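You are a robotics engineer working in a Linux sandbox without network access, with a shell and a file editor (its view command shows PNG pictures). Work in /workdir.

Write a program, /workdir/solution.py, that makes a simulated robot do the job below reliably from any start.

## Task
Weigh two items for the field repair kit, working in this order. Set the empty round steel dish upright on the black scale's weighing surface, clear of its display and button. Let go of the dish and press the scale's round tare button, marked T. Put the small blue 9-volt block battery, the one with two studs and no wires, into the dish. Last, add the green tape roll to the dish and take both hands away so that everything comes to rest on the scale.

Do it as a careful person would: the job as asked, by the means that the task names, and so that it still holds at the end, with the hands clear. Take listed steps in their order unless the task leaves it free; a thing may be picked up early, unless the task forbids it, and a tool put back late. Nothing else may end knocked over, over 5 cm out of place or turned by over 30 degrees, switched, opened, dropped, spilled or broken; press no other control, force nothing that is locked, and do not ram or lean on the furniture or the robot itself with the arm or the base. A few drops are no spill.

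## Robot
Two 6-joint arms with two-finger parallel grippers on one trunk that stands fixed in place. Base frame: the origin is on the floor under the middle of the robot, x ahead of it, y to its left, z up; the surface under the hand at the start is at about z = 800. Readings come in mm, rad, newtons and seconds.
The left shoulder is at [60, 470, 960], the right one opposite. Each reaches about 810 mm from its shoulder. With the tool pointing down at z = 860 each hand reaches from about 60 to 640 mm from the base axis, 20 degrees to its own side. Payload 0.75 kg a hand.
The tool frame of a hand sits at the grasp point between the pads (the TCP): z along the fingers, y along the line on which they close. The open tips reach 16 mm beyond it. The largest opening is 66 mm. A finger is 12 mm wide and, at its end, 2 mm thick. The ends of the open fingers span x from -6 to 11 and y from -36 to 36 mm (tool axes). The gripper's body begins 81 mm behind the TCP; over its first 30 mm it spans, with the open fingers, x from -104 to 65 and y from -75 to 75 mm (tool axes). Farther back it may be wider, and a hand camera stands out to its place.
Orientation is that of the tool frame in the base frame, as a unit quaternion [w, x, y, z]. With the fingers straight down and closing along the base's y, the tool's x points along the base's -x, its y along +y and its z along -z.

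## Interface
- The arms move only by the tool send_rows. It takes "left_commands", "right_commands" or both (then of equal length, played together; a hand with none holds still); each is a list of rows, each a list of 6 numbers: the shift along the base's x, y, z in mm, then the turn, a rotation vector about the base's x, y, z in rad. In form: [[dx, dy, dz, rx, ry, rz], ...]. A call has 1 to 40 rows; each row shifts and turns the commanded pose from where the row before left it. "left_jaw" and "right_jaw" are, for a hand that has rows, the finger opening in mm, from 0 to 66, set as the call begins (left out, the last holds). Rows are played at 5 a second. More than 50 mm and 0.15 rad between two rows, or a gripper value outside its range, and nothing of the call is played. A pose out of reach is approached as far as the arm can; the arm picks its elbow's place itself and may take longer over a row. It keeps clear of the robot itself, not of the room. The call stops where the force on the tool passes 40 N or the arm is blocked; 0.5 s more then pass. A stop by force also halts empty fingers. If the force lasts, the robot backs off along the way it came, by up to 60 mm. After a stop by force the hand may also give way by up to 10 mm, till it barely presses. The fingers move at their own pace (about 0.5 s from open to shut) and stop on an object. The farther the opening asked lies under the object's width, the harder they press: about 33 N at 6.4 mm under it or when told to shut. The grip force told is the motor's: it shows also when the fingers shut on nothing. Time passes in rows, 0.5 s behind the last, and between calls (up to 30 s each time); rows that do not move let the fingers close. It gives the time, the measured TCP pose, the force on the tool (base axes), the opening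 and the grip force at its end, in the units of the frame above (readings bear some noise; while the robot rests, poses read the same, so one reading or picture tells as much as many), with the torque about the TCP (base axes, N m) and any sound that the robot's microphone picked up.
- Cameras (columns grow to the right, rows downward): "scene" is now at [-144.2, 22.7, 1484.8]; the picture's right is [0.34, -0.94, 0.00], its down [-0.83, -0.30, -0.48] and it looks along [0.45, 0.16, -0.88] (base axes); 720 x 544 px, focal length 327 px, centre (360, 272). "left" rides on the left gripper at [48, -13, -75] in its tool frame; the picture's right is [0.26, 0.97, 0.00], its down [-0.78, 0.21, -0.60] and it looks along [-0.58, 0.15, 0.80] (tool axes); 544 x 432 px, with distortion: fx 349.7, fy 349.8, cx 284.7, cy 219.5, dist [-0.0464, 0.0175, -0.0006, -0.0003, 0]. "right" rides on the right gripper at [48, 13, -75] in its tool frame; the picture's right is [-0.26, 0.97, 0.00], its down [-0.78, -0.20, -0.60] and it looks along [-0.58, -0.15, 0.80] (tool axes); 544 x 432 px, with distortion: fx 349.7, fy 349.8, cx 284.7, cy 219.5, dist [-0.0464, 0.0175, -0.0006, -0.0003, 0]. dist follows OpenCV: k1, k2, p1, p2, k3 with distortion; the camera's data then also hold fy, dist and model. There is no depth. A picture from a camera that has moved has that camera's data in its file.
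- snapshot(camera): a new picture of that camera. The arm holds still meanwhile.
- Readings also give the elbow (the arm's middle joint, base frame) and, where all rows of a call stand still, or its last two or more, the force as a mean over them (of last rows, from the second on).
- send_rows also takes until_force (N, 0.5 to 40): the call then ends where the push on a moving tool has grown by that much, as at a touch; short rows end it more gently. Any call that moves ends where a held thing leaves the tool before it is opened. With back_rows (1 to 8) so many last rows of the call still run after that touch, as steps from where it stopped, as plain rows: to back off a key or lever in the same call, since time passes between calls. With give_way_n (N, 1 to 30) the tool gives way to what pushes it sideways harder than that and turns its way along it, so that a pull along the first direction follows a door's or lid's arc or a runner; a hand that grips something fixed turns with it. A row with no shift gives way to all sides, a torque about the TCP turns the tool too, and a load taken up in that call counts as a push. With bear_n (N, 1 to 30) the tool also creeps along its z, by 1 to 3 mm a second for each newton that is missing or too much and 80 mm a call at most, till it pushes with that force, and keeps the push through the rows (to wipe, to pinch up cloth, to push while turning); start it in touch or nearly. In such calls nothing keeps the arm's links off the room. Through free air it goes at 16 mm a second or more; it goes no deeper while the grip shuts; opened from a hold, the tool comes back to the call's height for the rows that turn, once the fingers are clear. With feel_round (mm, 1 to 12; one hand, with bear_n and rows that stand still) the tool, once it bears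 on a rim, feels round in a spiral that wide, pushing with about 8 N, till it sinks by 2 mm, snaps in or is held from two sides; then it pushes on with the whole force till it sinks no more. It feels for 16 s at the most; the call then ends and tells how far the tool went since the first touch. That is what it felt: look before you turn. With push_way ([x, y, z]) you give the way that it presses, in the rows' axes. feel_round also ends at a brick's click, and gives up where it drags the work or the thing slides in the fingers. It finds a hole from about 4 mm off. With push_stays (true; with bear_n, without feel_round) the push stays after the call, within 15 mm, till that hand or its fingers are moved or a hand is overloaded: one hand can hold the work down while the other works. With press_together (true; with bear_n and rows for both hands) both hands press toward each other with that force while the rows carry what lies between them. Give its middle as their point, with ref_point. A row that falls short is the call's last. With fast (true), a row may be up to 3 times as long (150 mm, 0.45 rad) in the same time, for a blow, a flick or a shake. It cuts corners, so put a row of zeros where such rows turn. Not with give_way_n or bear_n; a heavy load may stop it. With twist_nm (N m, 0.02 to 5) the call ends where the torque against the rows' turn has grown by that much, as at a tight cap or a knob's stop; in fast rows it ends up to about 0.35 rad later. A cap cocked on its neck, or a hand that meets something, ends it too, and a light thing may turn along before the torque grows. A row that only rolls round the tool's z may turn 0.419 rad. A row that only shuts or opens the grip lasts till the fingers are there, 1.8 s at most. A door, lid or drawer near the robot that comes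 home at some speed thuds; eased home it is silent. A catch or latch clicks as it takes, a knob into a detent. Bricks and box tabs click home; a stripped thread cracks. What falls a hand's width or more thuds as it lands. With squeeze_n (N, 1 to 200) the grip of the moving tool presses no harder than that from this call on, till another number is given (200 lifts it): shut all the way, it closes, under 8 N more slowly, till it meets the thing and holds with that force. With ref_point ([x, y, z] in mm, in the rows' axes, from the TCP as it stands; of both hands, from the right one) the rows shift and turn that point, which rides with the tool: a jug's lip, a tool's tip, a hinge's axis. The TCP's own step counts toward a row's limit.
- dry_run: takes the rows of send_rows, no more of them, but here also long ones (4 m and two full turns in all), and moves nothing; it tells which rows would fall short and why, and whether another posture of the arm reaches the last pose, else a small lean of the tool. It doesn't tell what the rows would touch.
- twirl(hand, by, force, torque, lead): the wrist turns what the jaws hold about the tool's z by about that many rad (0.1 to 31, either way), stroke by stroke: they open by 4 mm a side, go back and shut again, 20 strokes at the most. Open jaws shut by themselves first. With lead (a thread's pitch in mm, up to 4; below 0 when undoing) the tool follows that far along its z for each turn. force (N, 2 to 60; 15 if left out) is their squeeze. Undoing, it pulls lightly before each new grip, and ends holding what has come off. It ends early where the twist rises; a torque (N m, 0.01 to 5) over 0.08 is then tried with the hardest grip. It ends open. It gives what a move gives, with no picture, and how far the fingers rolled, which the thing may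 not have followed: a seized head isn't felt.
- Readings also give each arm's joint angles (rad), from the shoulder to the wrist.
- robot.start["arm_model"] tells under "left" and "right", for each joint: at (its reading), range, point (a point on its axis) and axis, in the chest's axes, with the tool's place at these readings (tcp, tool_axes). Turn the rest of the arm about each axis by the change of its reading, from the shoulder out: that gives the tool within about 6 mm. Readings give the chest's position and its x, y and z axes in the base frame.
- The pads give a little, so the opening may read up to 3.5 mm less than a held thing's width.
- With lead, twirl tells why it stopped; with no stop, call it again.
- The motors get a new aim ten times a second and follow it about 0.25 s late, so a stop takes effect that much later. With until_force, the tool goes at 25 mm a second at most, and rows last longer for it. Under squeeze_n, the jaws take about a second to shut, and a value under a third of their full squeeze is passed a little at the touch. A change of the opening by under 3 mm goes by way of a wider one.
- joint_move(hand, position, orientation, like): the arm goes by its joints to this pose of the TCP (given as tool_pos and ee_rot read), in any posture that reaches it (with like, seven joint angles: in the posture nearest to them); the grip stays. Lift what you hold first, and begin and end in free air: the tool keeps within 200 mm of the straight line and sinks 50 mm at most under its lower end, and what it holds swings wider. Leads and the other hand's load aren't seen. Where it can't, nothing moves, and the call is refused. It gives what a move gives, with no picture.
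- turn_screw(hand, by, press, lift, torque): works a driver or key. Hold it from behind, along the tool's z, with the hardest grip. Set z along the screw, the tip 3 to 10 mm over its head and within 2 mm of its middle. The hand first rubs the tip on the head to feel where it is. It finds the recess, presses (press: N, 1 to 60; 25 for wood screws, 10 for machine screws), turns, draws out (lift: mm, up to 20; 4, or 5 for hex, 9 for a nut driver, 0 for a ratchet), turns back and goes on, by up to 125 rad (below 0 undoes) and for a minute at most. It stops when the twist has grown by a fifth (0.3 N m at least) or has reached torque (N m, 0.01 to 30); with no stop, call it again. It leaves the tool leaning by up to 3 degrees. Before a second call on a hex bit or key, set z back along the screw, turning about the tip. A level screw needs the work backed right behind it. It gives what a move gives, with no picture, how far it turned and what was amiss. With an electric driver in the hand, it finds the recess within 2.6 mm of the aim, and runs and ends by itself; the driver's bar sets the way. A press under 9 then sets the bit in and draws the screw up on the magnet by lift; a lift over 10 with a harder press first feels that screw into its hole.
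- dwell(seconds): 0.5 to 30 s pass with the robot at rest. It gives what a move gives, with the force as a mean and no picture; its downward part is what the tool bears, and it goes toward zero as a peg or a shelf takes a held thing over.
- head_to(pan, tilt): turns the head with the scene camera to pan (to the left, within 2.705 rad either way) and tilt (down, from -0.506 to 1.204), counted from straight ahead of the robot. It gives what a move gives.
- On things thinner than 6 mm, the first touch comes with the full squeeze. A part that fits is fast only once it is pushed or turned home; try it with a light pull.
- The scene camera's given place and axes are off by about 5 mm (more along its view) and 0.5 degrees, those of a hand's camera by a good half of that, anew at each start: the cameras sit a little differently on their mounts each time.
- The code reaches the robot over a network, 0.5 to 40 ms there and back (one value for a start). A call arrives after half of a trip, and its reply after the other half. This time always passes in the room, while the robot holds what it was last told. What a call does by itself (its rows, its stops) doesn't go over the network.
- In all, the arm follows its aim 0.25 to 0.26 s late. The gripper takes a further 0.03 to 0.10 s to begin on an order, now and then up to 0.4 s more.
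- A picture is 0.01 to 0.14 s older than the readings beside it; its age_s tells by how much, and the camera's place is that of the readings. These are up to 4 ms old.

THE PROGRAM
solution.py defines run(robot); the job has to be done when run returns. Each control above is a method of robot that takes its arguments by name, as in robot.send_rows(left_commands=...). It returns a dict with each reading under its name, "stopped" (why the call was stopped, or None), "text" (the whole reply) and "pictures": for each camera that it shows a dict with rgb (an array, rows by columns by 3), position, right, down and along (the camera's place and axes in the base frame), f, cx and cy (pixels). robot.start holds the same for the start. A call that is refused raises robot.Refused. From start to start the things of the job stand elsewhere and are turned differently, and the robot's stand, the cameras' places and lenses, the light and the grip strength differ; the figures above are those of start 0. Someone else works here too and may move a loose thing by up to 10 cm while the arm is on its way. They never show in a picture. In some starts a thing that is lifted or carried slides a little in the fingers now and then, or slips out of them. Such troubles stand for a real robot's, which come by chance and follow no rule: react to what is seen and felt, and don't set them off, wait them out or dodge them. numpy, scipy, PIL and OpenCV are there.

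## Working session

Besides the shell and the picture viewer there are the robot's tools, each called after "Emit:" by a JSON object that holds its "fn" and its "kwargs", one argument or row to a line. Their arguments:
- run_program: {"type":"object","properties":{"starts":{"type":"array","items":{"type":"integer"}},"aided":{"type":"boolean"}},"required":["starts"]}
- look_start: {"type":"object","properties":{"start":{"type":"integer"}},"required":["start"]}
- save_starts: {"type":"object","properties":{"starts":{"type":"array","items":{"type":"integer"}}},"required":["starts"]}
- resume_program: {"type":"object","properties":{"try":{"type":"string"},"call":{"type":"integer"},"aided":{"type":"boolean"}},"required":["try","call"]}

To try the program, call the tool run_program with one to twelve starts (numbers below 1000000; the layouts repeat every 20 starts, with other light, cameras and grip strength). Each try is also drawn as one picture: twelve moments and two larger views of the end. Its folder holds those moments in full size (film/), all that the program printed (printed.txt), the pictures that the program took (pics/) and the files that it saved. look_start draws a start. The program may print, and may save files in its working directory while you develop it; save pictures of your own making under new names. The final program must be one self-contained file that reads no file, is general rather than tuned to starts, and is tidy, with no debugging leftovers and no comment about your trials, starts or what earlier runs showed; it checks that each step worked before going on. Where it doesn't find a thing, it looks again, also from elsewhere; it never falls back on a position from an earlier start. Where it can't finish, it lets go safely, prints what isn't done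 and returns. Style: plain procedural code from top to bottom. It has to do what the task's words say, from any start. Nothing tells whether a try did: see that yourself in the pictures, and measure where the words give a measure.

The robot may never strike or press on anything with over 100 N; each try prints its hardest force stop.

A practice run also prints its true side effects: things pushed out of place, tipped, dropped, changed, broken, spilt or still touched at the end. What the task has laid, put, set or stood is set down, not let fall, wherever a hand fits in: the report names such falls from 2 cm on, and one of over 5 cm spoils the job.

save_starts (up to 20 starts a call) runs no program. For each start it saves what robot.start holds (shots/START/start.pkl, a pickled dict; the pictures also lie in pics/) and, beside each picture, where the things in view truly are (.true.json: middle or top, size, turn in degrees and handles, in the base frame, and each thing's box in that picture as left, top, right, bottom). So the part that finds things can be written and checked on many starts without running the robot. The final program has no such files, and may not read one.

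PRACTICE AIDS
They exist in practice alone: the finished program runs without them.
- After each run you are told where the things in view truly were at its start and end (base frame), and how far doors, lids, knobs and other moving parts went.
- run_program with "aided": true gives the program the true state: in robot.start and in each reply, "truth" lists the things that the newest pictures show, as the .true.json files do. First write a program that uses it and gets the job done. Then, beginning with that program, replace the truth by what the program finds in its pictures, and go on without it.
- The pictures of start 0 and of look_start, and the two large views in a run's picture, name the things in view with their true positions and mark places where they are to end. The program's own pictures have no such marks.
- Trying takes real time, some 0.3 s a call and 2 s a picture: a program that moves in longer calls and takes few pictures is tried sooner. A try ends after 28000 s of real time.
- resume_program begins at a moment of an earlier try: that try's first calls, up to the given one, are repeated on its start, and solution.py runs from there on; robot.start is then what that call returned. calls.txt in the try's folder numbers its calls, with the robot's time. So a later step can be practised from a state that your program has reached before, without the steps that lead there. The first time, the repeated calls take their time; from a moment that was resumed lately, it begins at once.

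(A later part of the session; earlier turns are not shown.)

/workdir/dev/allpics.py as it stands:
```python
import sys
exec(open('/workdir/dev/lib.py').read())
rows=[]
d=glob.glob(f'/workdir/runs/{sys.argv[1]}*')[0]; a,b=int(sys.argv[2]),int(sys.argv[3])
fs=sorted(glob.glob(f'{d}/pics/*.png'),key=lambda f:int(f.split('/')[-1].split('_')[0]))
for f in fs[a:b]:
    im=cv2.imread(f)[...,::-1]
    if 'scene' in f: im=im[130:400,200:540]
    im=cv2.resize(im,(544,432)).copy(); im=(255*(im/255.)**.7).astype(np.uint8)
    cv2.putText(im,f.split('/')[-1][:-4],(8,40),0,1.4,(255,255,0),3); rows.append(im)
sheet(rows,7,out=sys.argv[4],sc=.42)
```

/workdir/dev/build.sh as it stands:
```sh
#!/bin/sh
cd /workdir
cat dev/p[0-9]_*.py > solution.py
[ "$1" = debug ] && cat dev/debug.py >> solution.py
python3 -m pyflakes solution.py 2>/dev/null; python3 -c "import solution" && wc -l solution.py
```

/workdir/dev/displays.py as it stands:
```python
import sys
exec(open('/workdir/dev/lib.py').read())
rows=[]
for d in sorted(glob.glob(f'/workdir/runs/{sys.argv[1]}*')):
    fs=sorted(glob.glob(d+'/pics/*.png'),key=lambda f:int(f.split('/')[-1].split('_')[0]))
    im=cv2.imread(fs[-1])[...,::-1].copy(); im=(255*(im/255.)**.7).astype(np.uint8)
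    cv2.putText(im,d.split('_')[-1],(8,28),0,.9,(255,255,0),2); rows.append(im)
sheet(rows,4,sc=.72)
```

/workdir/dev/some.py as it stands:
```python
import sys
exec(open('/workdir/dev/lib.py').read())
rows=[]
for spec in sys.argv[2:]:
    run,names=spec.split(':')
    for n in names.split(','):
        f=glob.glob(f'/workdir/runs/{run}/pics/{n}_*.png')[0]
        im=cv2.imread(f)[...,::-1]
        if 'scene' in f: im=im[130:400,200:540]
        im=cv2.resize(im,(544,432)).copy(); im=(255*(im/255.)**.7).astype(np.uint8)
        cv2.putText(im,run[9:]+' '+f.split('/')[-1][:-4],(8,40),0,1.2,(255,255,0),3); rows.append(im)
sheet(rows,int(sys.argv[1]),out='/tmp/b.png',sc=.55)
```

View /tmp/b.png

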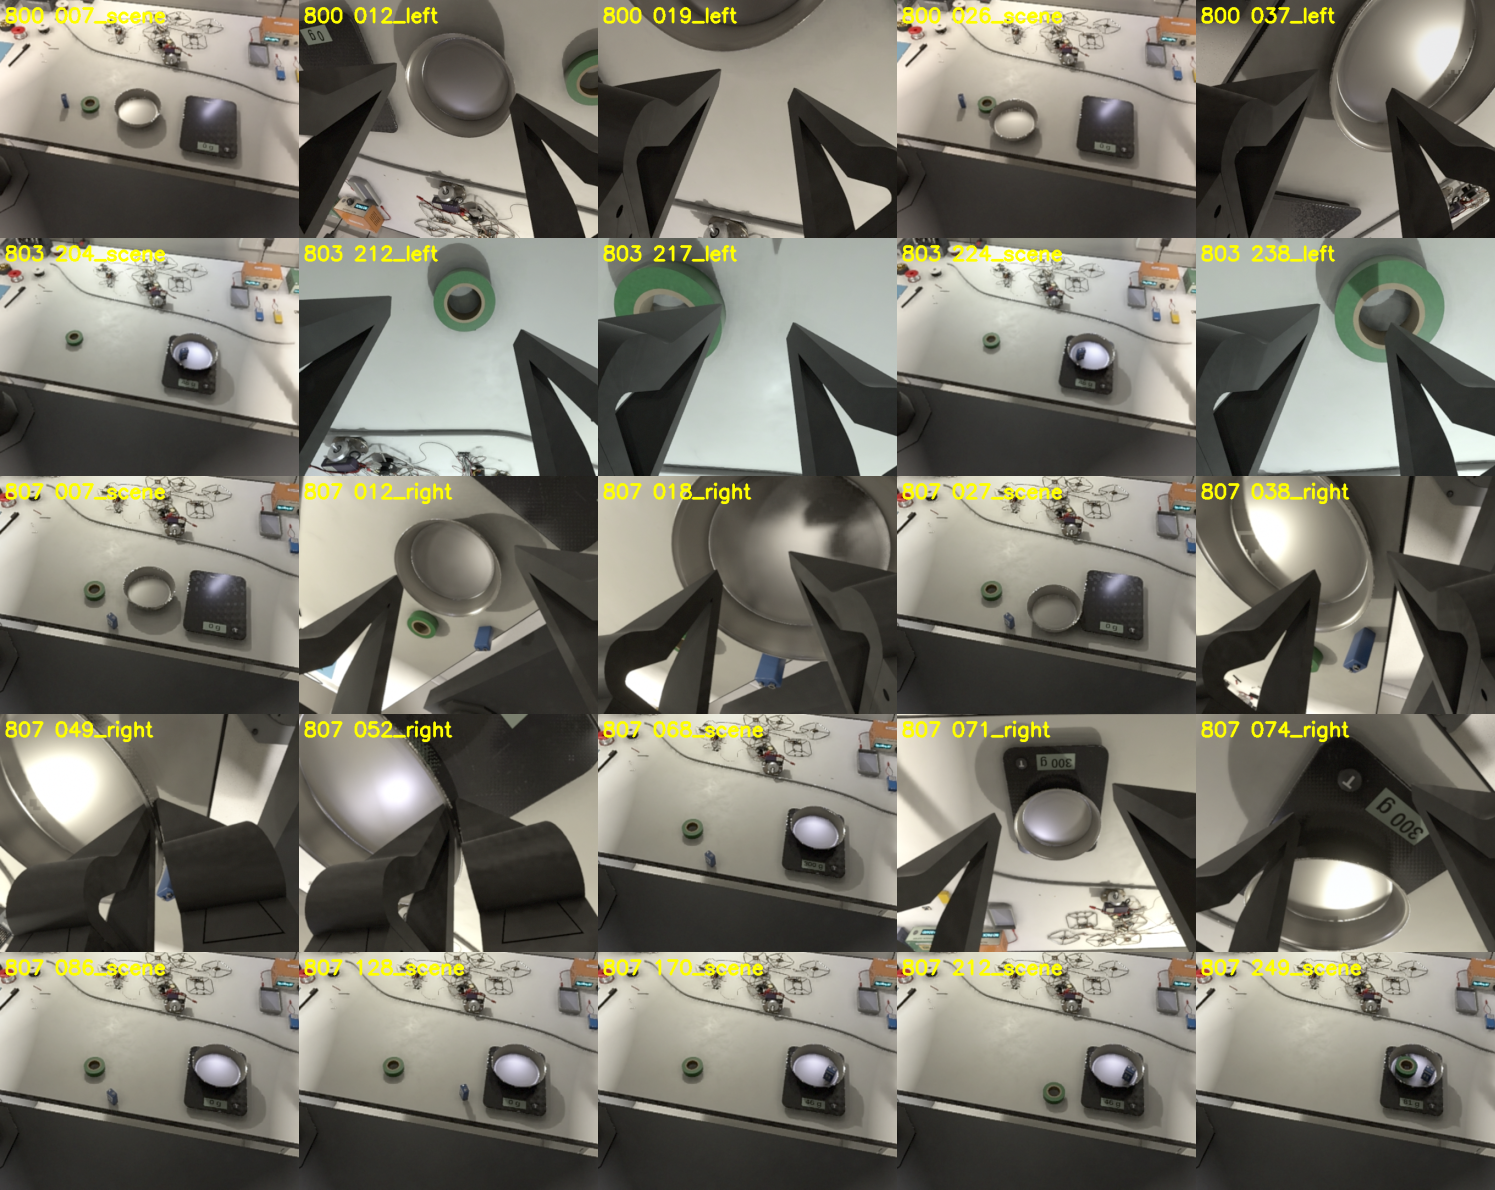

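Emit:
{"fn": "run_program", "kwargs": {
  "starts": [810,811,812,813,814,815,816,817,818,819]
}}

```text
start 810: the program ran to its end; ended at 356 s after 234 calls; force stops 0; side effects: none; picture: runs/041_start810/film.png
truly, at the start (base frame, mm): parts dish middle [333.0, 110.0, 821.0], turned -22.0 degrees; parts scale pan top [398.0, -100.0, 818.0], turned -90.0 degrees; parts scale tare button middle [294.0, -155.0, 819.0], slid to -0.0 (shut 0.0, open 2.0); block battery middle [352.0, 301.0, 824.0], turned 126.0 degrees; insulating tape middle [346.0, 380.0, 809.0], turned -153.0 degrees; parts scale middle [380.0, -100.0, 809.0], turned -90.0 degrees; red battery plug middle [658.0, -9.0, 846.0], turned 162.0 degrees; black pack lead middle [674.0, 47.0, 851.0]; red pack lead middle [675.0, 47.0, 852.0]; purple battery pack middle [669.0, 54.0, 843.0], turned -88.0 degrees; black sleeved pack cable middle [654.0, 87.0, 834.0]; LED strip offcut middle [644.0, 88.0, 804.0]; axle carrier middle [676.0, 57.0, 823.0], turned -89.0 degrees; red balance lead middle [671.0, 100.0, 845.0]; clear balance plug middle [666.0, 126.0, 848.0], turned -151.0 degrees; sleeved voltage regulator middle [695.0, 55.0, 840.0], turned -90.0 degrees
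truly, at the end (base frame, mm): parts dish middle [404.0, -98.0, 839.0], turned -97.0 degrees; parts scale pan top [398.0, -100.0, 818.0], turned -90.0 degrees; parts scale tare button middle [294.0, -155.0, 819.0], slid to -0.0 (shut 0.0, open 2.0); block battery middle [426.0, -65.0, 856.0], turned 151.0 degrees; insulating tape middle [417.0, -116.0, 841.0], turned 117.0 degrees; bare spare frame middle [585.0, -554.0, 801.0], turned -70.0 degrees; bare spare frame middle [584.0, -680.0, 801.0], turned -20.0 degrees; flux brush middle [580.0, 650.0, 805.0], turned -10.0 degrees; purple pasted board middle [565.0, 765.0, 806.0], turned -98.0 degrees; yellow spare pack middle [670.0, -415.0, 808.0], turned 0.0 degrees
truly, parts that move: parts scale tare button slides from 0 (shut) to 2 (open) mm: -0 at the start, -0 to 2 on the way, -0 at the end

start 811: the program ran to its end; ended at 360 s after 247 calls; force stops 0; side effects: none; picture: runs/041_start811/film.png
truly, at the start (base frame, mm): parts dish middle [334.0, 128.0, 821.0], turned -78.0 degrees; parts scale pan top [398.0, -100.0, 818.0], turned -90.0 degrees; parts scale tare button middle [294.0, -155.0, 819.0], slid to -0.0 (shut 0.0, open 2.0); block battery middle [361.0, 296.0, 824.0], turned 140.0 degrees; insulating tape middle [465.0, 388.0, 809.0], turned 101.0 degrees; parts scale middle [380.0, -100.0, 809.0], turned -90.0 degrees; red battery plug middle [658.0, -9.0, 846.0], turned 162.0 degrees
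truly, at the end (base frame, mm): parts dish middle [401.0, -99.0, 839.0], turned -141.0 degrees; parts scale pan top [398.0, -100.0, 818.0], turned -90.0 degrees; parts scale tare button middle [294.0, -155.0, 819.0], slid to -0.0 (shut 0.0, open 2.0); block battery middle [384.0, -69.0, 856.0], turned 120.0 degrees; insulating tape middle [415.0, -125.0, 841.0], turned 30.0 degrees; bare spare frame middle [585.0, -554.0, 801.0], turned -70.0 degrees; bare spare frame middle [584.0, -680.0, 801.0], turned -20.0 degrees; flux brush middle [579.0, 650.0, 805.0], turned -10.0 degrees; purple pasted board middle [565.0, 765.0, 806.0], turned -98.0 degrees
truly, parts that move: parts scale tare button slides from 0 (shut) to 2 (open) mm: -0 at the start, -0 to 2 on the way, -0 at the end
Trying again, as the fingers missed the dish.

start 812: the program ran to its end; ended at 358 s after 237 calls; force stops 0; side effects: none; picture: runs/041_start812/film.png
truly, at the start (base frame, mm): parts dish middle [336.0, 121.0, 821.0], turned 89.0 degrees; parts scale pan top [398.0, -100.0, 818.0], turned -90.0 degrees; parts scale tare button middle [294.0, -155.0, 819.0], slid to -0.0 (shut 0.0, open 2.0); block battery middle [325.0, 363.0, 824.0], turned 59.0 degrees; insulating tape middle [427.0, 311.0, 809.0], turned 114.0 degrees; parts scale middle [380.0, -100.0, 809.0], turned -90.0 degrees; red battery plug middle [658.0, -9.0, 846.0], turned 162.0 degrees; black pack lead middle [674.0, 47.0, 851.0]; red pack lead middle [675.0, 47.0, 852.0]; purple battery pack middle [669.0, 54.0, 843.0], turned -88.0 degrees; black sleeved pack cable middle [654.0, 87.0, 834.0]; LED strip offcut middle [644.0, 88.0, 804.0]; axle carrier middle [676.0, 57.0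, 823.0], turned -89.0 degrees; red balance lead middle [671.0, 100.0, 845.0]; clear balance plug middle [666.0, 126.0, 848.0], turned -151.0 degrees; sensor power socket middle [720.0, 311.0, 816.0], turned -168.0 degrees
truly, at the end (base frame, mm): parts dish middle [404.0, -98.0, 839.0], turned 5.0 degrees; parts scale pan top [398.0, -100.0, 818.0], turned -90.0 degrees; parts scale tare button middle [294.0, -155.0, 819.0], slid to -0.0 (shut 0.0, open 2.0); block battery middle [426.0, -64.0, 856.0], turned 61.0 degrees; insulating tape middle [400.0, -118.0, 841.0], turned 15.0 degrees; bare spare frame middle [585.0, -554.0, 801.0], turned -70.0 degrees; bare spare frame middle [584.0, -680.0, 801.0], turned -20.0 degrees; flux brush middle [580.0, 650.0, 805.0], turned -10.0 degrees; purple pasted board middle [565.0, 765.0, 806.0], turned -98.0 degrees; yellow spare pack middle [670.0, -415.0, 808.0], turned 0.0 degrees
truly, parts that move: parts scale tare button slides from 0 (shut) to 2 (open) mm: -0 at the start, -0 to 2 on the way, -0 at the end

start 813: the program ran to its end; ended at 308 s after 207 calls; force stops 0; side effects: none; picture: runs/041_start813/film.png
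truly, at the start (base frame, mm): parts dish middle [302.0, -7.0, 821.0], turned -158.0 degrees; parts scale pan top [398.0, -200.0, 818.0], turned -90.0 degrees; parts scale tare button middle [294.0, -255.0, 819.0], slid to -0.0 (shut 0.0, open 2.0); block battery middle [251.0, 293.0, 824.0], turned 142.0 degrees; insulating tape middle [459.0, 85.0, 809.0], turned -69.0 degrees; parts scale middle [380.0, -200.0, 809.0], turned -90.0 degrees; clear balance plug middle [666.0, 26.0, 848.0], turned -151.0 degrees; black sleeved pack cable middle [654.0, -12.0, 834.0]; red balance lead middle [671.0, 0.0, 845.0]; LED strip offcut middle [644.0, -12.0, 804.0]; red battery plug middle [658.0, -109.0, 846.0], turned 162.0 degrees; purple battery pack middle [669.0, -45.0, 843.0], turned -88.0 degrees; black pack lead middle [674.0, -52.0, 851.0]; red pack lead middle [675.0, -52.0, 852.0]; axle carrier middle [676.0, -43.0, 823.0], turned -89.0 degrees; sleeved voltage regulator middle [695.0, -45.0, 840.0], turned -90.0 degrees
truly, at the end (base frame, mm): parts dish middle [395.0, -198.0, 839.0], turned 168.0 degrees; parts scale pan top [398.0, -200.0, 818.0], turned -90.0 degrees; parts scale tare button middle [294.0, -255.0, 819.0], slid to -0.0 (shut 0.0, open 2.0); block battery middle [363.0, -221.0, 856.0], turned 31.0 degrees; insulating tape middle [416.0, -190.0, 841.0], turned -113.0 degrees; bare spare frame middle [585.0, -654.0, 801.0], turned -70.0 degrees; purple pasted board middle [565.0, 665.0, 806.0], turned -98.0 degrees; flux brush middle [579.0, 550.0, 805.0], turned -10.0 degrees; blue heat-proof board middle [575.0, 730.0, 802.0], turned -90.0 degrees; sponge middle [300.0, 900.0, 816.0]; green power board middle [575.0, 770.0, 809.0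], turned -84.0 degrees; parts scale middle [380.0, -200.0, 809.0], turned -90.0 degrees; bare spare frame middle [584.0, -780.0, 801.0], turned -20.0 degrees; yellow spare pack middle [670.0, -515.0, 808.0], turned 0.0 degrees; blue spare pack middle [670.0, -445.0, 808.0], turned 0.0 degrees; flux remover spray middle [400.0, 970.0, 912.0], turned -70.0 degrees
truly, parts that move: parts scale tare button slides from 0 (shut) to 2 (open) mm: -0 at the start, -0 to 2 on the way, -0 at the end

start 814: the program ran to its end; ended at 358 s after 236 calls; force stops 0; side effects: none; picture: runs/041_start814/film.png
truly, at the start (base frame, mm): parts dish middle [444.0, 98.0, 821.0], turned 92.0 degrees; parts scale pan top [398.0, -100.0, 818.0], turned -90.0 degrees; parts scale tare button middle [294.0, -155.0, 819.0], slid to -0.0 (shut 0.0, open 2.0); block battery middle [267.0, 327.0, 824.0], turned 55.0 degrees; insulating tape middle [372.0, 355.0, 809.0], turned -140.0 degrees; parts scale middle [380.0, -100.0, 809.0], turned -90.0 degrees; red battery plug middle [658.0, -9.0, 846.0], turned 162.0 degrees; black pack lead middle [674.0, 47.0, 851.0]; red pack lead middle [675.0, 47.0, 852.0]; purple battery pack middle [669.0, 54.0, 843.0], turned -88.0 degrees; axle carrier middle [676.0, 57.0, 823.0], turned -89.0 degrees; LED strip offcut middle [644.0, 88.0, 804.0]; sleeved voltage regulator middle [695.0, 55.0, 840.0], turned -90.0 degrees; clear balance plug middle [666.0, 126.0, 848.0], turned -151.0 degrees; red power socket middle [720.0, 82.0, 828.0], turned 66.0 degrees
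truly, at the end (base frame, mm): parts dish middle [398.0, -103.0, 839.0], turned 19.0 degrees; parts scale pan top [398.0, -100.0, 818.0], turned -90.0 degrees; parts scale tare button middle [294.0, -155.0, 819.0], slid to -0.0 (shut 0.0, open 2.0); block battery middle [418.0, -70.0, 856.0], turned 60.0 degrees; insulating tape middle [396.0, -126.0, 841.0], turned 122.0 degrees; bare spare frame middle [585.0, -554.0, 801.0], turned -70.0 degrees; bare spare frame middle [584.0, -680.0, 801.0], turned -20.0 degrees; flux brush middle [580.0, 650.0, 805.0], turned -10.0 degrees; purple pasted board middle [565.0, 765.0, 806.0], turned -98.0 degrees
truly, parts that move: parts scale tare button slides from 0 (shut) to 2 (open) mm: -0 at the start, -0 to 2 on the way, -0 at the end
Trying again, as the tape is not where it was.

start 815: the program ran to its end; ended at 320 s after 196 calls; force stops 0; side effects: none; picture: runs/041_start815/film.png
truly, at the start (base frame, mm): parts dish middle [325.0, 160.0, 821.0], turned -82.0 degrees; parts scale pan top [398.0, -50.0, 818.0], turned -90.0 degrees; parts scale tare button middle [294.0, -105.0, 819.0], slid to -0.0 (shut 0.0, open 2.0); block battery middle [250.0, 434.0, 824.0], turned 53.0 degrees; insulating tape middle [454.0, 431.0, 809.0], turned 180.0 degrees; parts scale middle [380.0, -50.0, 809.0], turned -90.0 degrees; M3 screw middle [565.0, 586.0, 803.0], turned -160.0 degrees; red battery plug middle [658.0, 41.0, 846.0], turned 162.0 degrees; black pack lead middle [674.0, 97.0, 851.0]; purple battery pack middle [669.0, 104.0, 843.0], turned -88.0 degrees; red pack lead middle [675.0, 97.0, 852.0]; black sleeved pack cable middle [654.0, 137.0, 834.0]; M3 screw middle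 [599.0, 609.0, 803.0], turned -50.0 degrees; LED strip offcut middle [644.0, 138.0, 804.0]; axle carrier middle [676.0, 107.0, 823.0], turned -89.0 degrees
truly, at the end (base frame, mm): parts dish middle [398.0, -50.0, 839.0], turned -125.0 degrees; parts scale pan top [398.0, -50.0, 818.0], turned -90.0 degrees; parts scale tare button middle [294.0, -105.0, 819.0], slid to -0.0 (shut 0.0, open 2.0); block battery middle [376.0, -20.0, 856.0], turned -60.0 degrees; insulating tape middle [415.0, -66.0, 841.0], turned 115.0 degrees; bare spare frame middle [585.0, -504.0, 801.0], turned -70.0 degrees; bare spare frame middle [584.0, -630.0, 801.0], turned -20.0 degrees; flux brush middle [580.0, 700.0, 805.0], turned -10.0 degrees; purple pasted board middle [565.0, 815.0, 806.0], turned -98.0 degrees
truly, parts that move: parts scale tare button slides from 0 (shut) to 2 (open) mm: -0 at the start, -0 to 2 on the way, -0 at the end
Trying again, as the tape is not where it was.

start 816: the program ran to its end; ended at 274 s after 174 calls; force stops 0; side effects: none; picture: runs/041_start816/film.png
truly, at the start (base frame, mm): parts dish middle [374.0, 171.0, 821.0], turned 60.0 degrees; parts scale pan top [448.0, -50.0, 818.0], turned -90.0 degrees; parts scale tare button middle [344.0, -105.0, 819.0], slid to -0.0 (shut 0.0, open 2.0); block battery middle [313.0, 392.0, 824.0], turned 42.0 degrees; insulating tape middle [537.0, 262.0, 809.0], turned 14.0 degrees; parts scale middle [430.0, -50.0, 809.0], turned -90.0 degrees
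truly, at the end (base frame, mm): parts dish middle [451.0, -51.0, 839.0], turned -7.0 degrees; parts scale pan top [448.0, -50.0, 818.0], turned -90.0 degrees; parts scale tare button middle [344.0, -105.0, 819.0], slid to -0.0 (shut 0.0, open 2.0); block battery middle [432.0, -18.0, 856.0], turned -60.0 degrees; insulating tape middle [451.0, -76.0, 841.0], turned -1.0 degrees; bare spare frame middle [635.0, -504.0, 801.0], turned -70.0 degrees; bare spare frame middle [634.0, -630.0, 801.0], turned -20.0 degrees; flux brush middle [630.0, 700.0, 805.0], turned -10.0 degrees
truly, parts that move: parts scale tare button slides from 0 (shut) to 2 (open) mm: -0 at the start, -0 to 2 on the way, -0 at the end

start 817: the program ran to its end; ended at 326 s after 215 calls; force stops 0; side effects: none; picture: runs/041_start817/film.png
truly, at the start (base frame, mm): parts dish middle [299.0, 193.0, 821.0], turned -80.0 degrees; parts scale pan top [398.0, -50.0, 818.0], turned -90.0 degrees; parts scale tare button middle [294.0, -105.0, 819.0], slid to -0.0 (shut 0.0, open 2.0); block battery middle [418.0, 302.0, 824.0], turned 31.0 degrees; insulating tape middle [399.0, 424.0, 809.0], turned -160.0 degrees; parts scale middle [380.0, -50.0, 809.0], turned -90.0 degrees; M3 screw middle [565.0, 586.0, 803.0], turned -160.0 degrees; red battery plug middle [658.0, 41.0, 846.0], turned 162.0 degrees; black pack lead middle [674.0, 97.0, 851.0]; red pack lead middle [675.0, 97.0, 852.0]; purple battery pack middle [669.0, 104.0, 843.0], turned -88.0 degrees; M3 screw middle [599.0, 609.0, 803.0], turned -50.0 degrees; black sleeved pack cable middle [654.0, 137.0, 834.0]; LED strip offcut middle [644.0, 138.0, 804.0]; axle carrier middle [676.0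, 107.0, 823.0], turned -89.0 degrees
truly, at the end (base frame, mm): parts dish middle [397.0, -46.0, 839.0], turned -133.0 degrees; parts scale pan top [398.0, -50.0, 818.0], turned -90.0 degrees; parts scale tare button middle [294.0, -105.0, 819.0], slid to -0.0 (shut 0.0, open 2.0); block battery middle [376.0, -15.0, 856.0], turned -58.0 degrees; insulating tape middle [416.0, -58.0, 841.0], turned 148.0 degrees; bare spare frame middle [585.0, -504.0, 801.0], turned -70.0 degrees; bare spare frame middle [584.0, -630.0, 801.0], turned -20.0 degrees; flux brush middle [580.0, 700.0, 805.0], turned -10.0 degrees
truly, parts that move: parts scale tare button slides from 0 (shut) to 2 (open) mm: -0 at the start, -0 to 2 on the way, -0 at the end

start 818: the program ran to its end; ended at 353 s after 237 calls; force stops 0; side effects: none; picture: runs/041_start818/film.png
truly, at the start (base frame, mm): parts dish middle [369.0, 54.0, 821.0], turned -83.0 degrees; parts scale pan top [398.0, -150.0, 818.0], turned -90.0 degrees; parts scale tare button middle [294.0, -205.0, 819.0], slid to -0.0 (shut 0.0, open 2.0); block battery middle [301.0, 345.0, 824.0], turned -171.0 degrees; insulating tape middle [312.0, 200.0, 809.0], turned 177.0 degrees; parts scale middle [380.0, -150.0, 809.0], turned -90.0 degrees; clear balance plug middle [666.0, 76.0, 848.0], turned -151.0 degrees; red battery plug middle [658.0, -59.0, 846.0], turned 162.0 degrees
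truly, at the end (base frame, mm): parts dish middle [400.0, -145.0, 839.0], turned -120.0 degrees; parts scale pan top [398.0, -150.0, 818.0], turned -90.0 degrees; parts scale tare button middle [294.0, -205.0, 819.0], slid to -0.0 (shut 0.0, open 2.0); block battery middle [365.0, -162.0, 856.0], turned 31.0 degrees; insulating tape middle [417.0, -129.0, 841.0], turned 121.0 degrees; bare spare frame middle [585.0, -604.0, 801.0], turned -70.0 degrees; flux brush middle [579.0, 600.0, 805.0], turned -10.0 degrees; purple pasted board middle [565.0, 715.0, 806.0], turned -98.0 degrees; bare spare frame middle [584.0, -730.0, 801.0], turned -20.0 degrees; blue heat-proof board middle [575.0, 780.0, 802.0], turned -90.0 degrees
truly, parts that move: parts scale tare button slides from 0 (shut) to 2 (open) mm: -0 at the start, -0 to 2 on the way, -0 at the end

start 819: the program ran to its end; ended at 398 s after 262 calls; force stops 0; side effects: none; picture: runs/041_start819/film.png
truly, at the start (base frame, mm): parts dish middle [494.0, 98.0, 821.0], turned -100.0 degrees; parts scale pan top [448.0, -100.0, 818.0], turned -90.0 degrees; parts scale tare button middle [344.0, -155.0, 819.0], slid to -0.0 (shut 0.0, open 2.0); block battery middle [361.0, 158.0, 824.0], turned 60.0 degrees; insulating tape middle [425.0, 251.0, 809.0], turned 131.0 degrees; parts scale middle [430.0, -100.0, 809.0], turned -90.0 degrees
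truly, at the end (base frame, mm): parts dish middle [453.0, -100.0, 839.0], turned -162.0 degrees; parts scale pan top [448.0, -100.0, 818.0], turned -90.0 degrees; parts scale tare button middle [344.0, -155.0, 819.0], slid to -0.0 (shut 0.0, open 2.0); block battery middle [482.0, -80.0, 856.0], turned 31.0 degrees; insulating tape middle [426.0, -104.0, 841.0], turned 118.0 degrees; bare spare frame middle [635.0, -554.0, 801.0], turned -70.0 degrees; flux brush middle [630.0, 650.0, 805.0], turned -10.0 degrees; bare spare frame middle [634.0, -680.0, 801.0], turned -20.0 degrees; purple pasted board middle [615.0, 765.0, 806.0], turned -98.0 degrees
truly, parts that move: parts scale tare button slides from 0 (shut) to 2 (open) mm: -0 at the start, -0 to 1.9 on the way, -0 at the end
Trying again, as the tape is not where it was.
```

```bash
cd /workdir && cp solution.py dev/old/solution_040.py && python3 dev/displays.py 041; python3 dev/allpics.py 041_start811 3 24 /tmp/b.png; for s in 814 815 819; do echo == $s; ls runs/041_start$s/pics | grep png | tr '\n' ' '; done
```

```text
== 814
000_left.png 000_right.png 000_scene.png 002_left.png 005_right.png 007_scene.png 010_left.png 013_left.png 020_left.png 040_left.png 047_left.png 062_scene.png 065_right.png 068_right.png 081_scene.png 084_right.png 088_left.png 090_left.png 095_left.png 103_left.png 106_left.png 112_left.png 125_scene.png 127_right.png 130_right.png 135_right.png 147_right.png 151_right.png 164_scene.png 166_right.png 170_left.png 172_left.png 177_left.png 186_left.png 190_left.png 192_left.png 204_scene.png 206_right.png 208_right.png 214_right.png 220_scene.png 222_right.png 224_right.png 230_right.png 231_right.png 247_right.png 250_right.png 266_scene.png 268_right.png == 815
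000_left.png 000_right.png 000_scene.png 002_left.png 005_right.png 007_scene.png 010_left.png 012_left.png 017_left.png 027_left.png 030_left.png 044_scene.png 048_right.png 053_right.png 065_scene.png 069_right.png 073_left.png 077_left.png 081_left.png 089_left.png 095_left.png 099_left.png 114_scene.png 116_right.png 121_left.png 124_left.png 129_left.png 136_scene.png 138_right.png 142_left.png 145_left.png 150_left.png 157_left.png 162_left.png 164_left.png 178_scene.png 181_right.png 184_right.png 189_right.png 209_right.png 211_right.png 223_scene.png 225_right.png == 819
000_left.png 000_right.png 000_scene.png 002_left.png 005_right.png 007_scene.png 010_left.png 013_left.png 020_left.png 037_left.png 041_left.png 055_scene.png 058_right.png 061_right.png 068_right.png 079_right.png 080_right.png 097_scene.png 100_right.png 103_right.png 115_scene.png 118_right.png 122_left.png 124_left.png 131_left.png 138_left.png 142_left.png 154_scene.png 156_right.png 159_right.png 164_right.png 177_right.png 182_right.png 195_scene.png 197_right.png 201_left.png 204_left.png 211_left.png 217_scene.png 219_right.png 223_left.png 225_left.png 231_left.png 239_left.png 242_left.png 254_scene.png 256_right.png 258_right.png 264_right.png 279_right.png 283_right.png 294_scene.png 296_right.png 
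```

View /tmp/a.png

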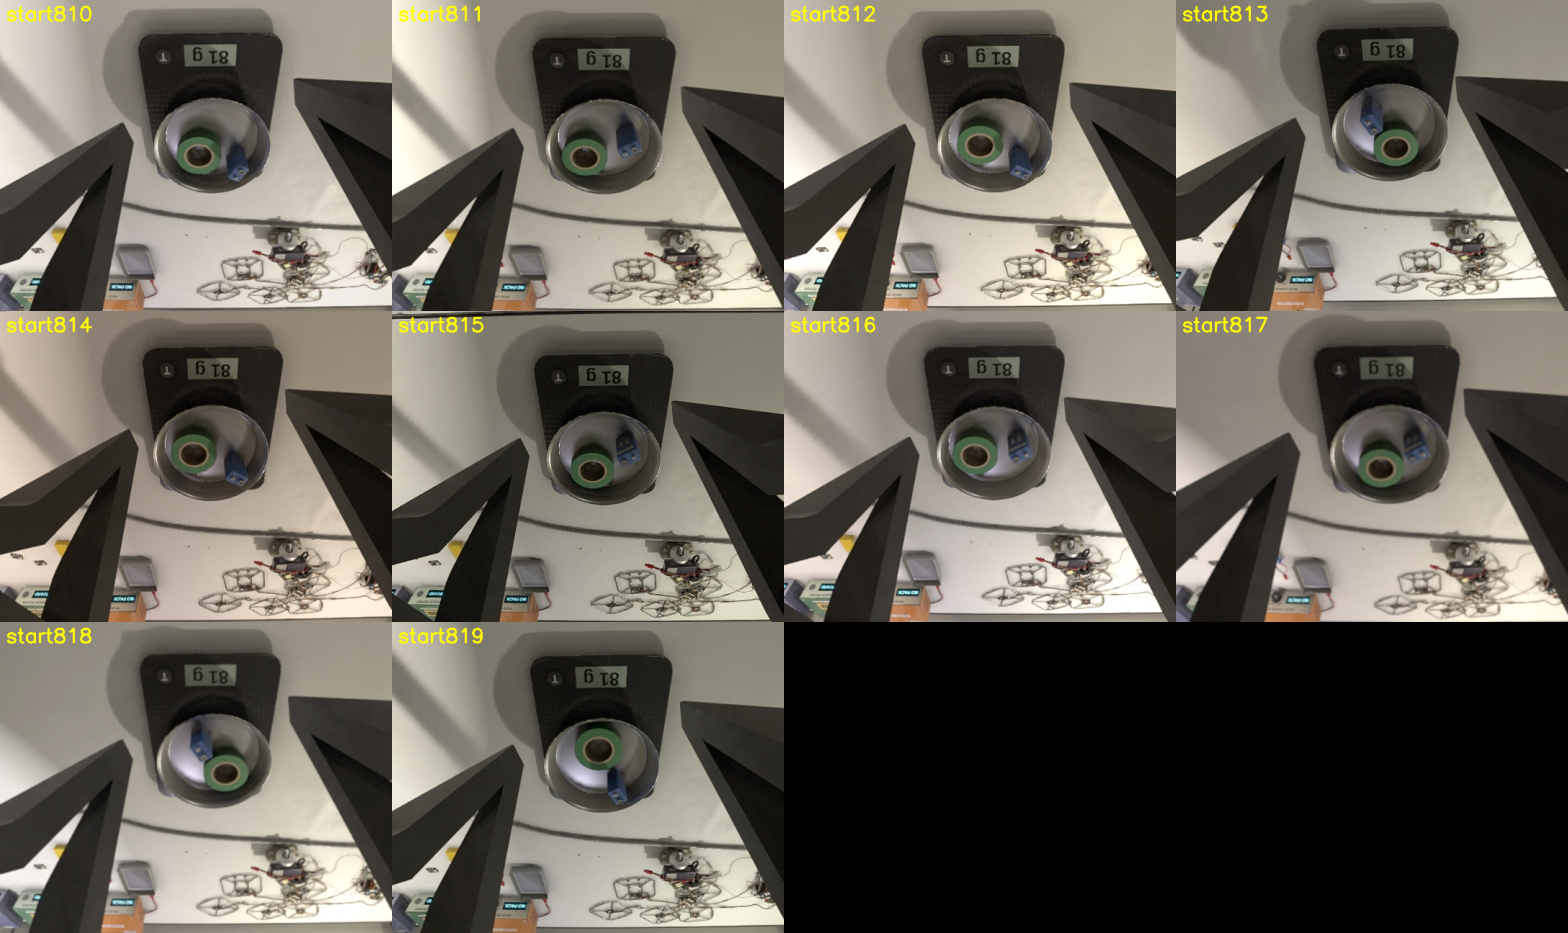

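View /tmp/b.png

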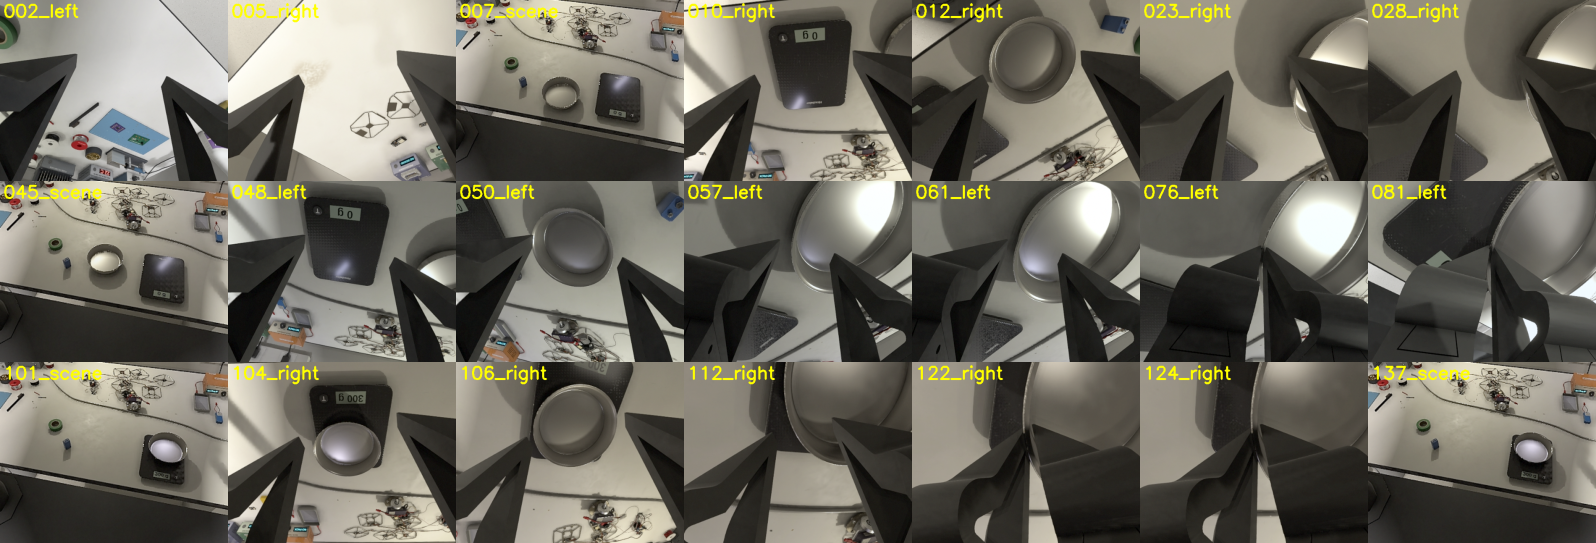

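```bash
cd /workdir && sh dev/build.sh debug && cat dev/lib.py && python3 dev/some.py 5 041_start814:204,208,214,220,230 041_start815:114,124,129,136,150 041_start819:195,204,211,217,231
```

```text
1270 solution.py
import glob,pickle,json,sys
exec(''.join(open(f).read() for f in sorted(glob.glob('/workdir/dev/p[0-9]_*.py'))))
np.set_printoptions(suppress=True,precision=1,linewidth=200)
NAMES={'scale':'parts scale','dish':'parts dish','battery':'block battery','tape':'insulating tape'}
def true_things(T):
    if isinstance(T,list): T={t['name']:t for t in T}
    out={}
    for k,n in NAMES.items():
        if n not in T:
            if k=='scale' and 'parts scale pan' in T: out[k]=new_thing(k,(np.array(T['parts scale pan']['top'])-PAN,np.eye(3)))
            continue
        t=T[n]; p=np.array(t['centre'],float); p[2]=t['foot_top_z'][0]+HALF[k][2]
        out[k]=new_thing(k,(p,turn(UP*np.radians(t['yaw']+(90 if k=='scale' else 0)))))
    return out
def rot(q): return Rotation.from_quat([q[1],q[2],q[3],q[0]]).as_matrix()
def load(f):
    out=[]
    for k,a,r in pickle.load(open(f,'rb')):
        if k=='start': T={t['name']:t for t in r['truth']}
        if k!='snap': last=r
        else: out.append((a,{**last,**r}))
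    return true_things(T),out
def draw(im,view,thing,col=(255,0,0),s=1):
    for u in project(view,trace(view,thing).points):
        if abs(u).max()<2000: cv2.circle(im,tuple(np.round((u+.5)*s-.5).astype(int).tolist()),1,col,-1)
def sheet(ims,cols,out='/tmp/a.png',sc=1):
    ims=[cv2.resize(i,None,fx=sc,fy=sc,interpolation=cv2.INTER_AREA) for i in ims]
    while len(ims)%cols: ims.append(ims[0]*0)
    cv2.imwrite(out,np.vstack([np.hstack(ims[i:i+cols]) for i in range(0,len(ims),cols)])[...,::-1])
def sights(run,kinds=None,numbers=None):
    log=pickle.load(open(f'{run}/log.pkl','rb'))
    files=sorted((f for f in glob.glob(f'{run}/pics/*.png') if '/000_' not in f),key=lambda f:int(f.split('/')[-1].split('_')[0]))
    pic=dict(zip([c for c,n,a,r in log if n=='snapshot'],files))
    for c,name,a,r in log:
        if name!='sight' or (kinds and a['guesses'][0]['kind'] not in kinds) or (numbers and a['n'] not in numbers): continue
        rgb=cv2.imread(pic[c])[...,::-1].copy(); v=make_view({**json.load(open(pic[c][:-3]+'json')),'rgb':rgb})
        v.pose=a['pose']; v.free=np.unpackbits(a['free'])[:v.free.size].reshape(v.free.shape)
        G=[SimpleNamespace(**g) for g in a['guesses']]
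        yield SimpleNamespace(n=a['n'],rgb=rgb,view=v,guesses=G,args=a,seen=new_thing(G[0].kind,r['pose'],r['half']),truth=r['truth'],run=run)
def crop(S,th,size=400,img=None,gamma=.7):
    u=project(S.view,body(th)); m=u.mean(0); h=min(max(np.ptp(u,axis=0).max()*.7,40),270); c=size/2
    s=c/h; M=np.array([[s,0,c-s*m[0]],[0,s,c-s*m[1]]]); o=cv2.warpAffine(S.rgb if img is None else img,M,(size,size),flags=cv2.INTER_CUBIC)
    o=(255*(o/255.)**gamma).astype(np.uint8)
    for q in project(S.view,trace(S.view,th).points): cv2.circle(o,tuple(np.round((q-m)*s+c).astype(int).tolist()),1,(255,0,0),-1)
    cv2.putText(o,f"{S.run.split('/')[-1][:3]}:{S.n}",(3,14),0,.5,(255,255,0))
    return o
```

Emit:
{"fn": "run_program", "kwargs": {
  "starts": [811,676],
  "aided": true
}}

```text
start 811: the program ran to its end; ended at 353 s after 221 calls; force stops 0; side effects: none; picture: runs/042_start811/film.png
truly, at the start (base frame, mm): parts dish middle [334.0, 128.0, 821.0], turned -78.0 degrees; parts scale pan top [398.0, -100.0, 818.0], turned -90.0 degrees; parts scale tare button middle [294.0, -155.0, 819.0], slid to -0.0 (shut 0.0, open 2.0); block battery middle [361.0, 296.0, 824.0], turned 140.0 degrees; insulating tape middle [465.0, 388.0, 809.0], turned 101.0 degrees; parts scale middle [380.0, -100.0, 809.0], turned -90.0 degrees; red battery plug middle [658.0, -9.0, 846.0], turned 162.0 degrees
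truly, at the end (base frame, mm): parts dish middle [398.0, -102.0, 839.0], turned -36.0 degrees; parts scale pan top [398.0, -100.0, 818.0], turned -90.0 degrees; parts scale tare button middle [294.0, -155.0, 819.0], slid to -0.0 (shut 0.0, open 2.0); block battery middle [422.0, -68.0, 856.0], turned 150.0 degrees; insulating tape middle [378.0, -107.0, 841.0], turned 76.0 degrees; bare spare frame middle [585.0, -554.0, 801.0], turned -70.0 degrees; bare spare frame middle [584.0, -680.0, 801.0], turned -20.0 degrees; flux brush middle [579.0, 650.0, 805.0], turned -10.0 degrees; purple pasted board middle [565.0, 765.0, 806.0], turned -98.0 degrees
truly, parts that move: parts scale tare button slides from 0 (shut) to 2 (open) mm: -0 at the start, -0 to 2 on the way, -0 at the end
Trying again, as the dish is not where it was.
END calls 221 cpu 79

start 676: the program ran to its end; ended at 312 s after 195 calls; force stops 0; side effects: none; picture: runs/042_start676/film.png
truly, at the start (base frame, mm): parts dish middle [374.0, 171.0, 821.0], turned 60.0 degrees; parts scale pan top [448.0, -50.0, 818.0], turned -90.0 degrees; parts scale tare button middle [344.0, -105.0, 819.0], slid to -0.0 (shut 0.0, open 2.0); block battery middle [313.0, 392.0, 824.0], turned 42.0 degrees; insulating tape middle [537.0, 262.0, 809.0], turned 14.0 degrees; parts scale middle [430.0, -50.0, 809.0], turned -90.0 degrees
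truly, at the end (base frame, mm): parts dish middle [451.0, -47.0, 839.0], turned -6.0 degrees; parts scale pan top [448.0, -50.0, 818.0], turned -90.0 degrees; parts scale tare button middle [344.0, -105.0, 819.0], slid to -0.0 (shut 0.0, open 2.0); block battery middle [432.0, -9.0, 856.0], turned -60.0 degrees; insulating tape middle [461.0, -64.0, 841.0], turned -13.0 degrees; bare spare frame middle [635.0, -504.0, 801.0], turned -70.0 degrees; bare spare frame middle [634.0, -630.0, 801.0], turned -20.0 degrees; flux brush middle [630.0, 700.0, 805.0], turned -10.0 degrees
truly, parts that move: parts scale tare button slides from 0 (shut) to 2 (open) mm: -0 at the start, -0 to 1.8 on the way, -0 at the end
Trying again, as the dish is not where it was.
END calls 195 cpu 69
```

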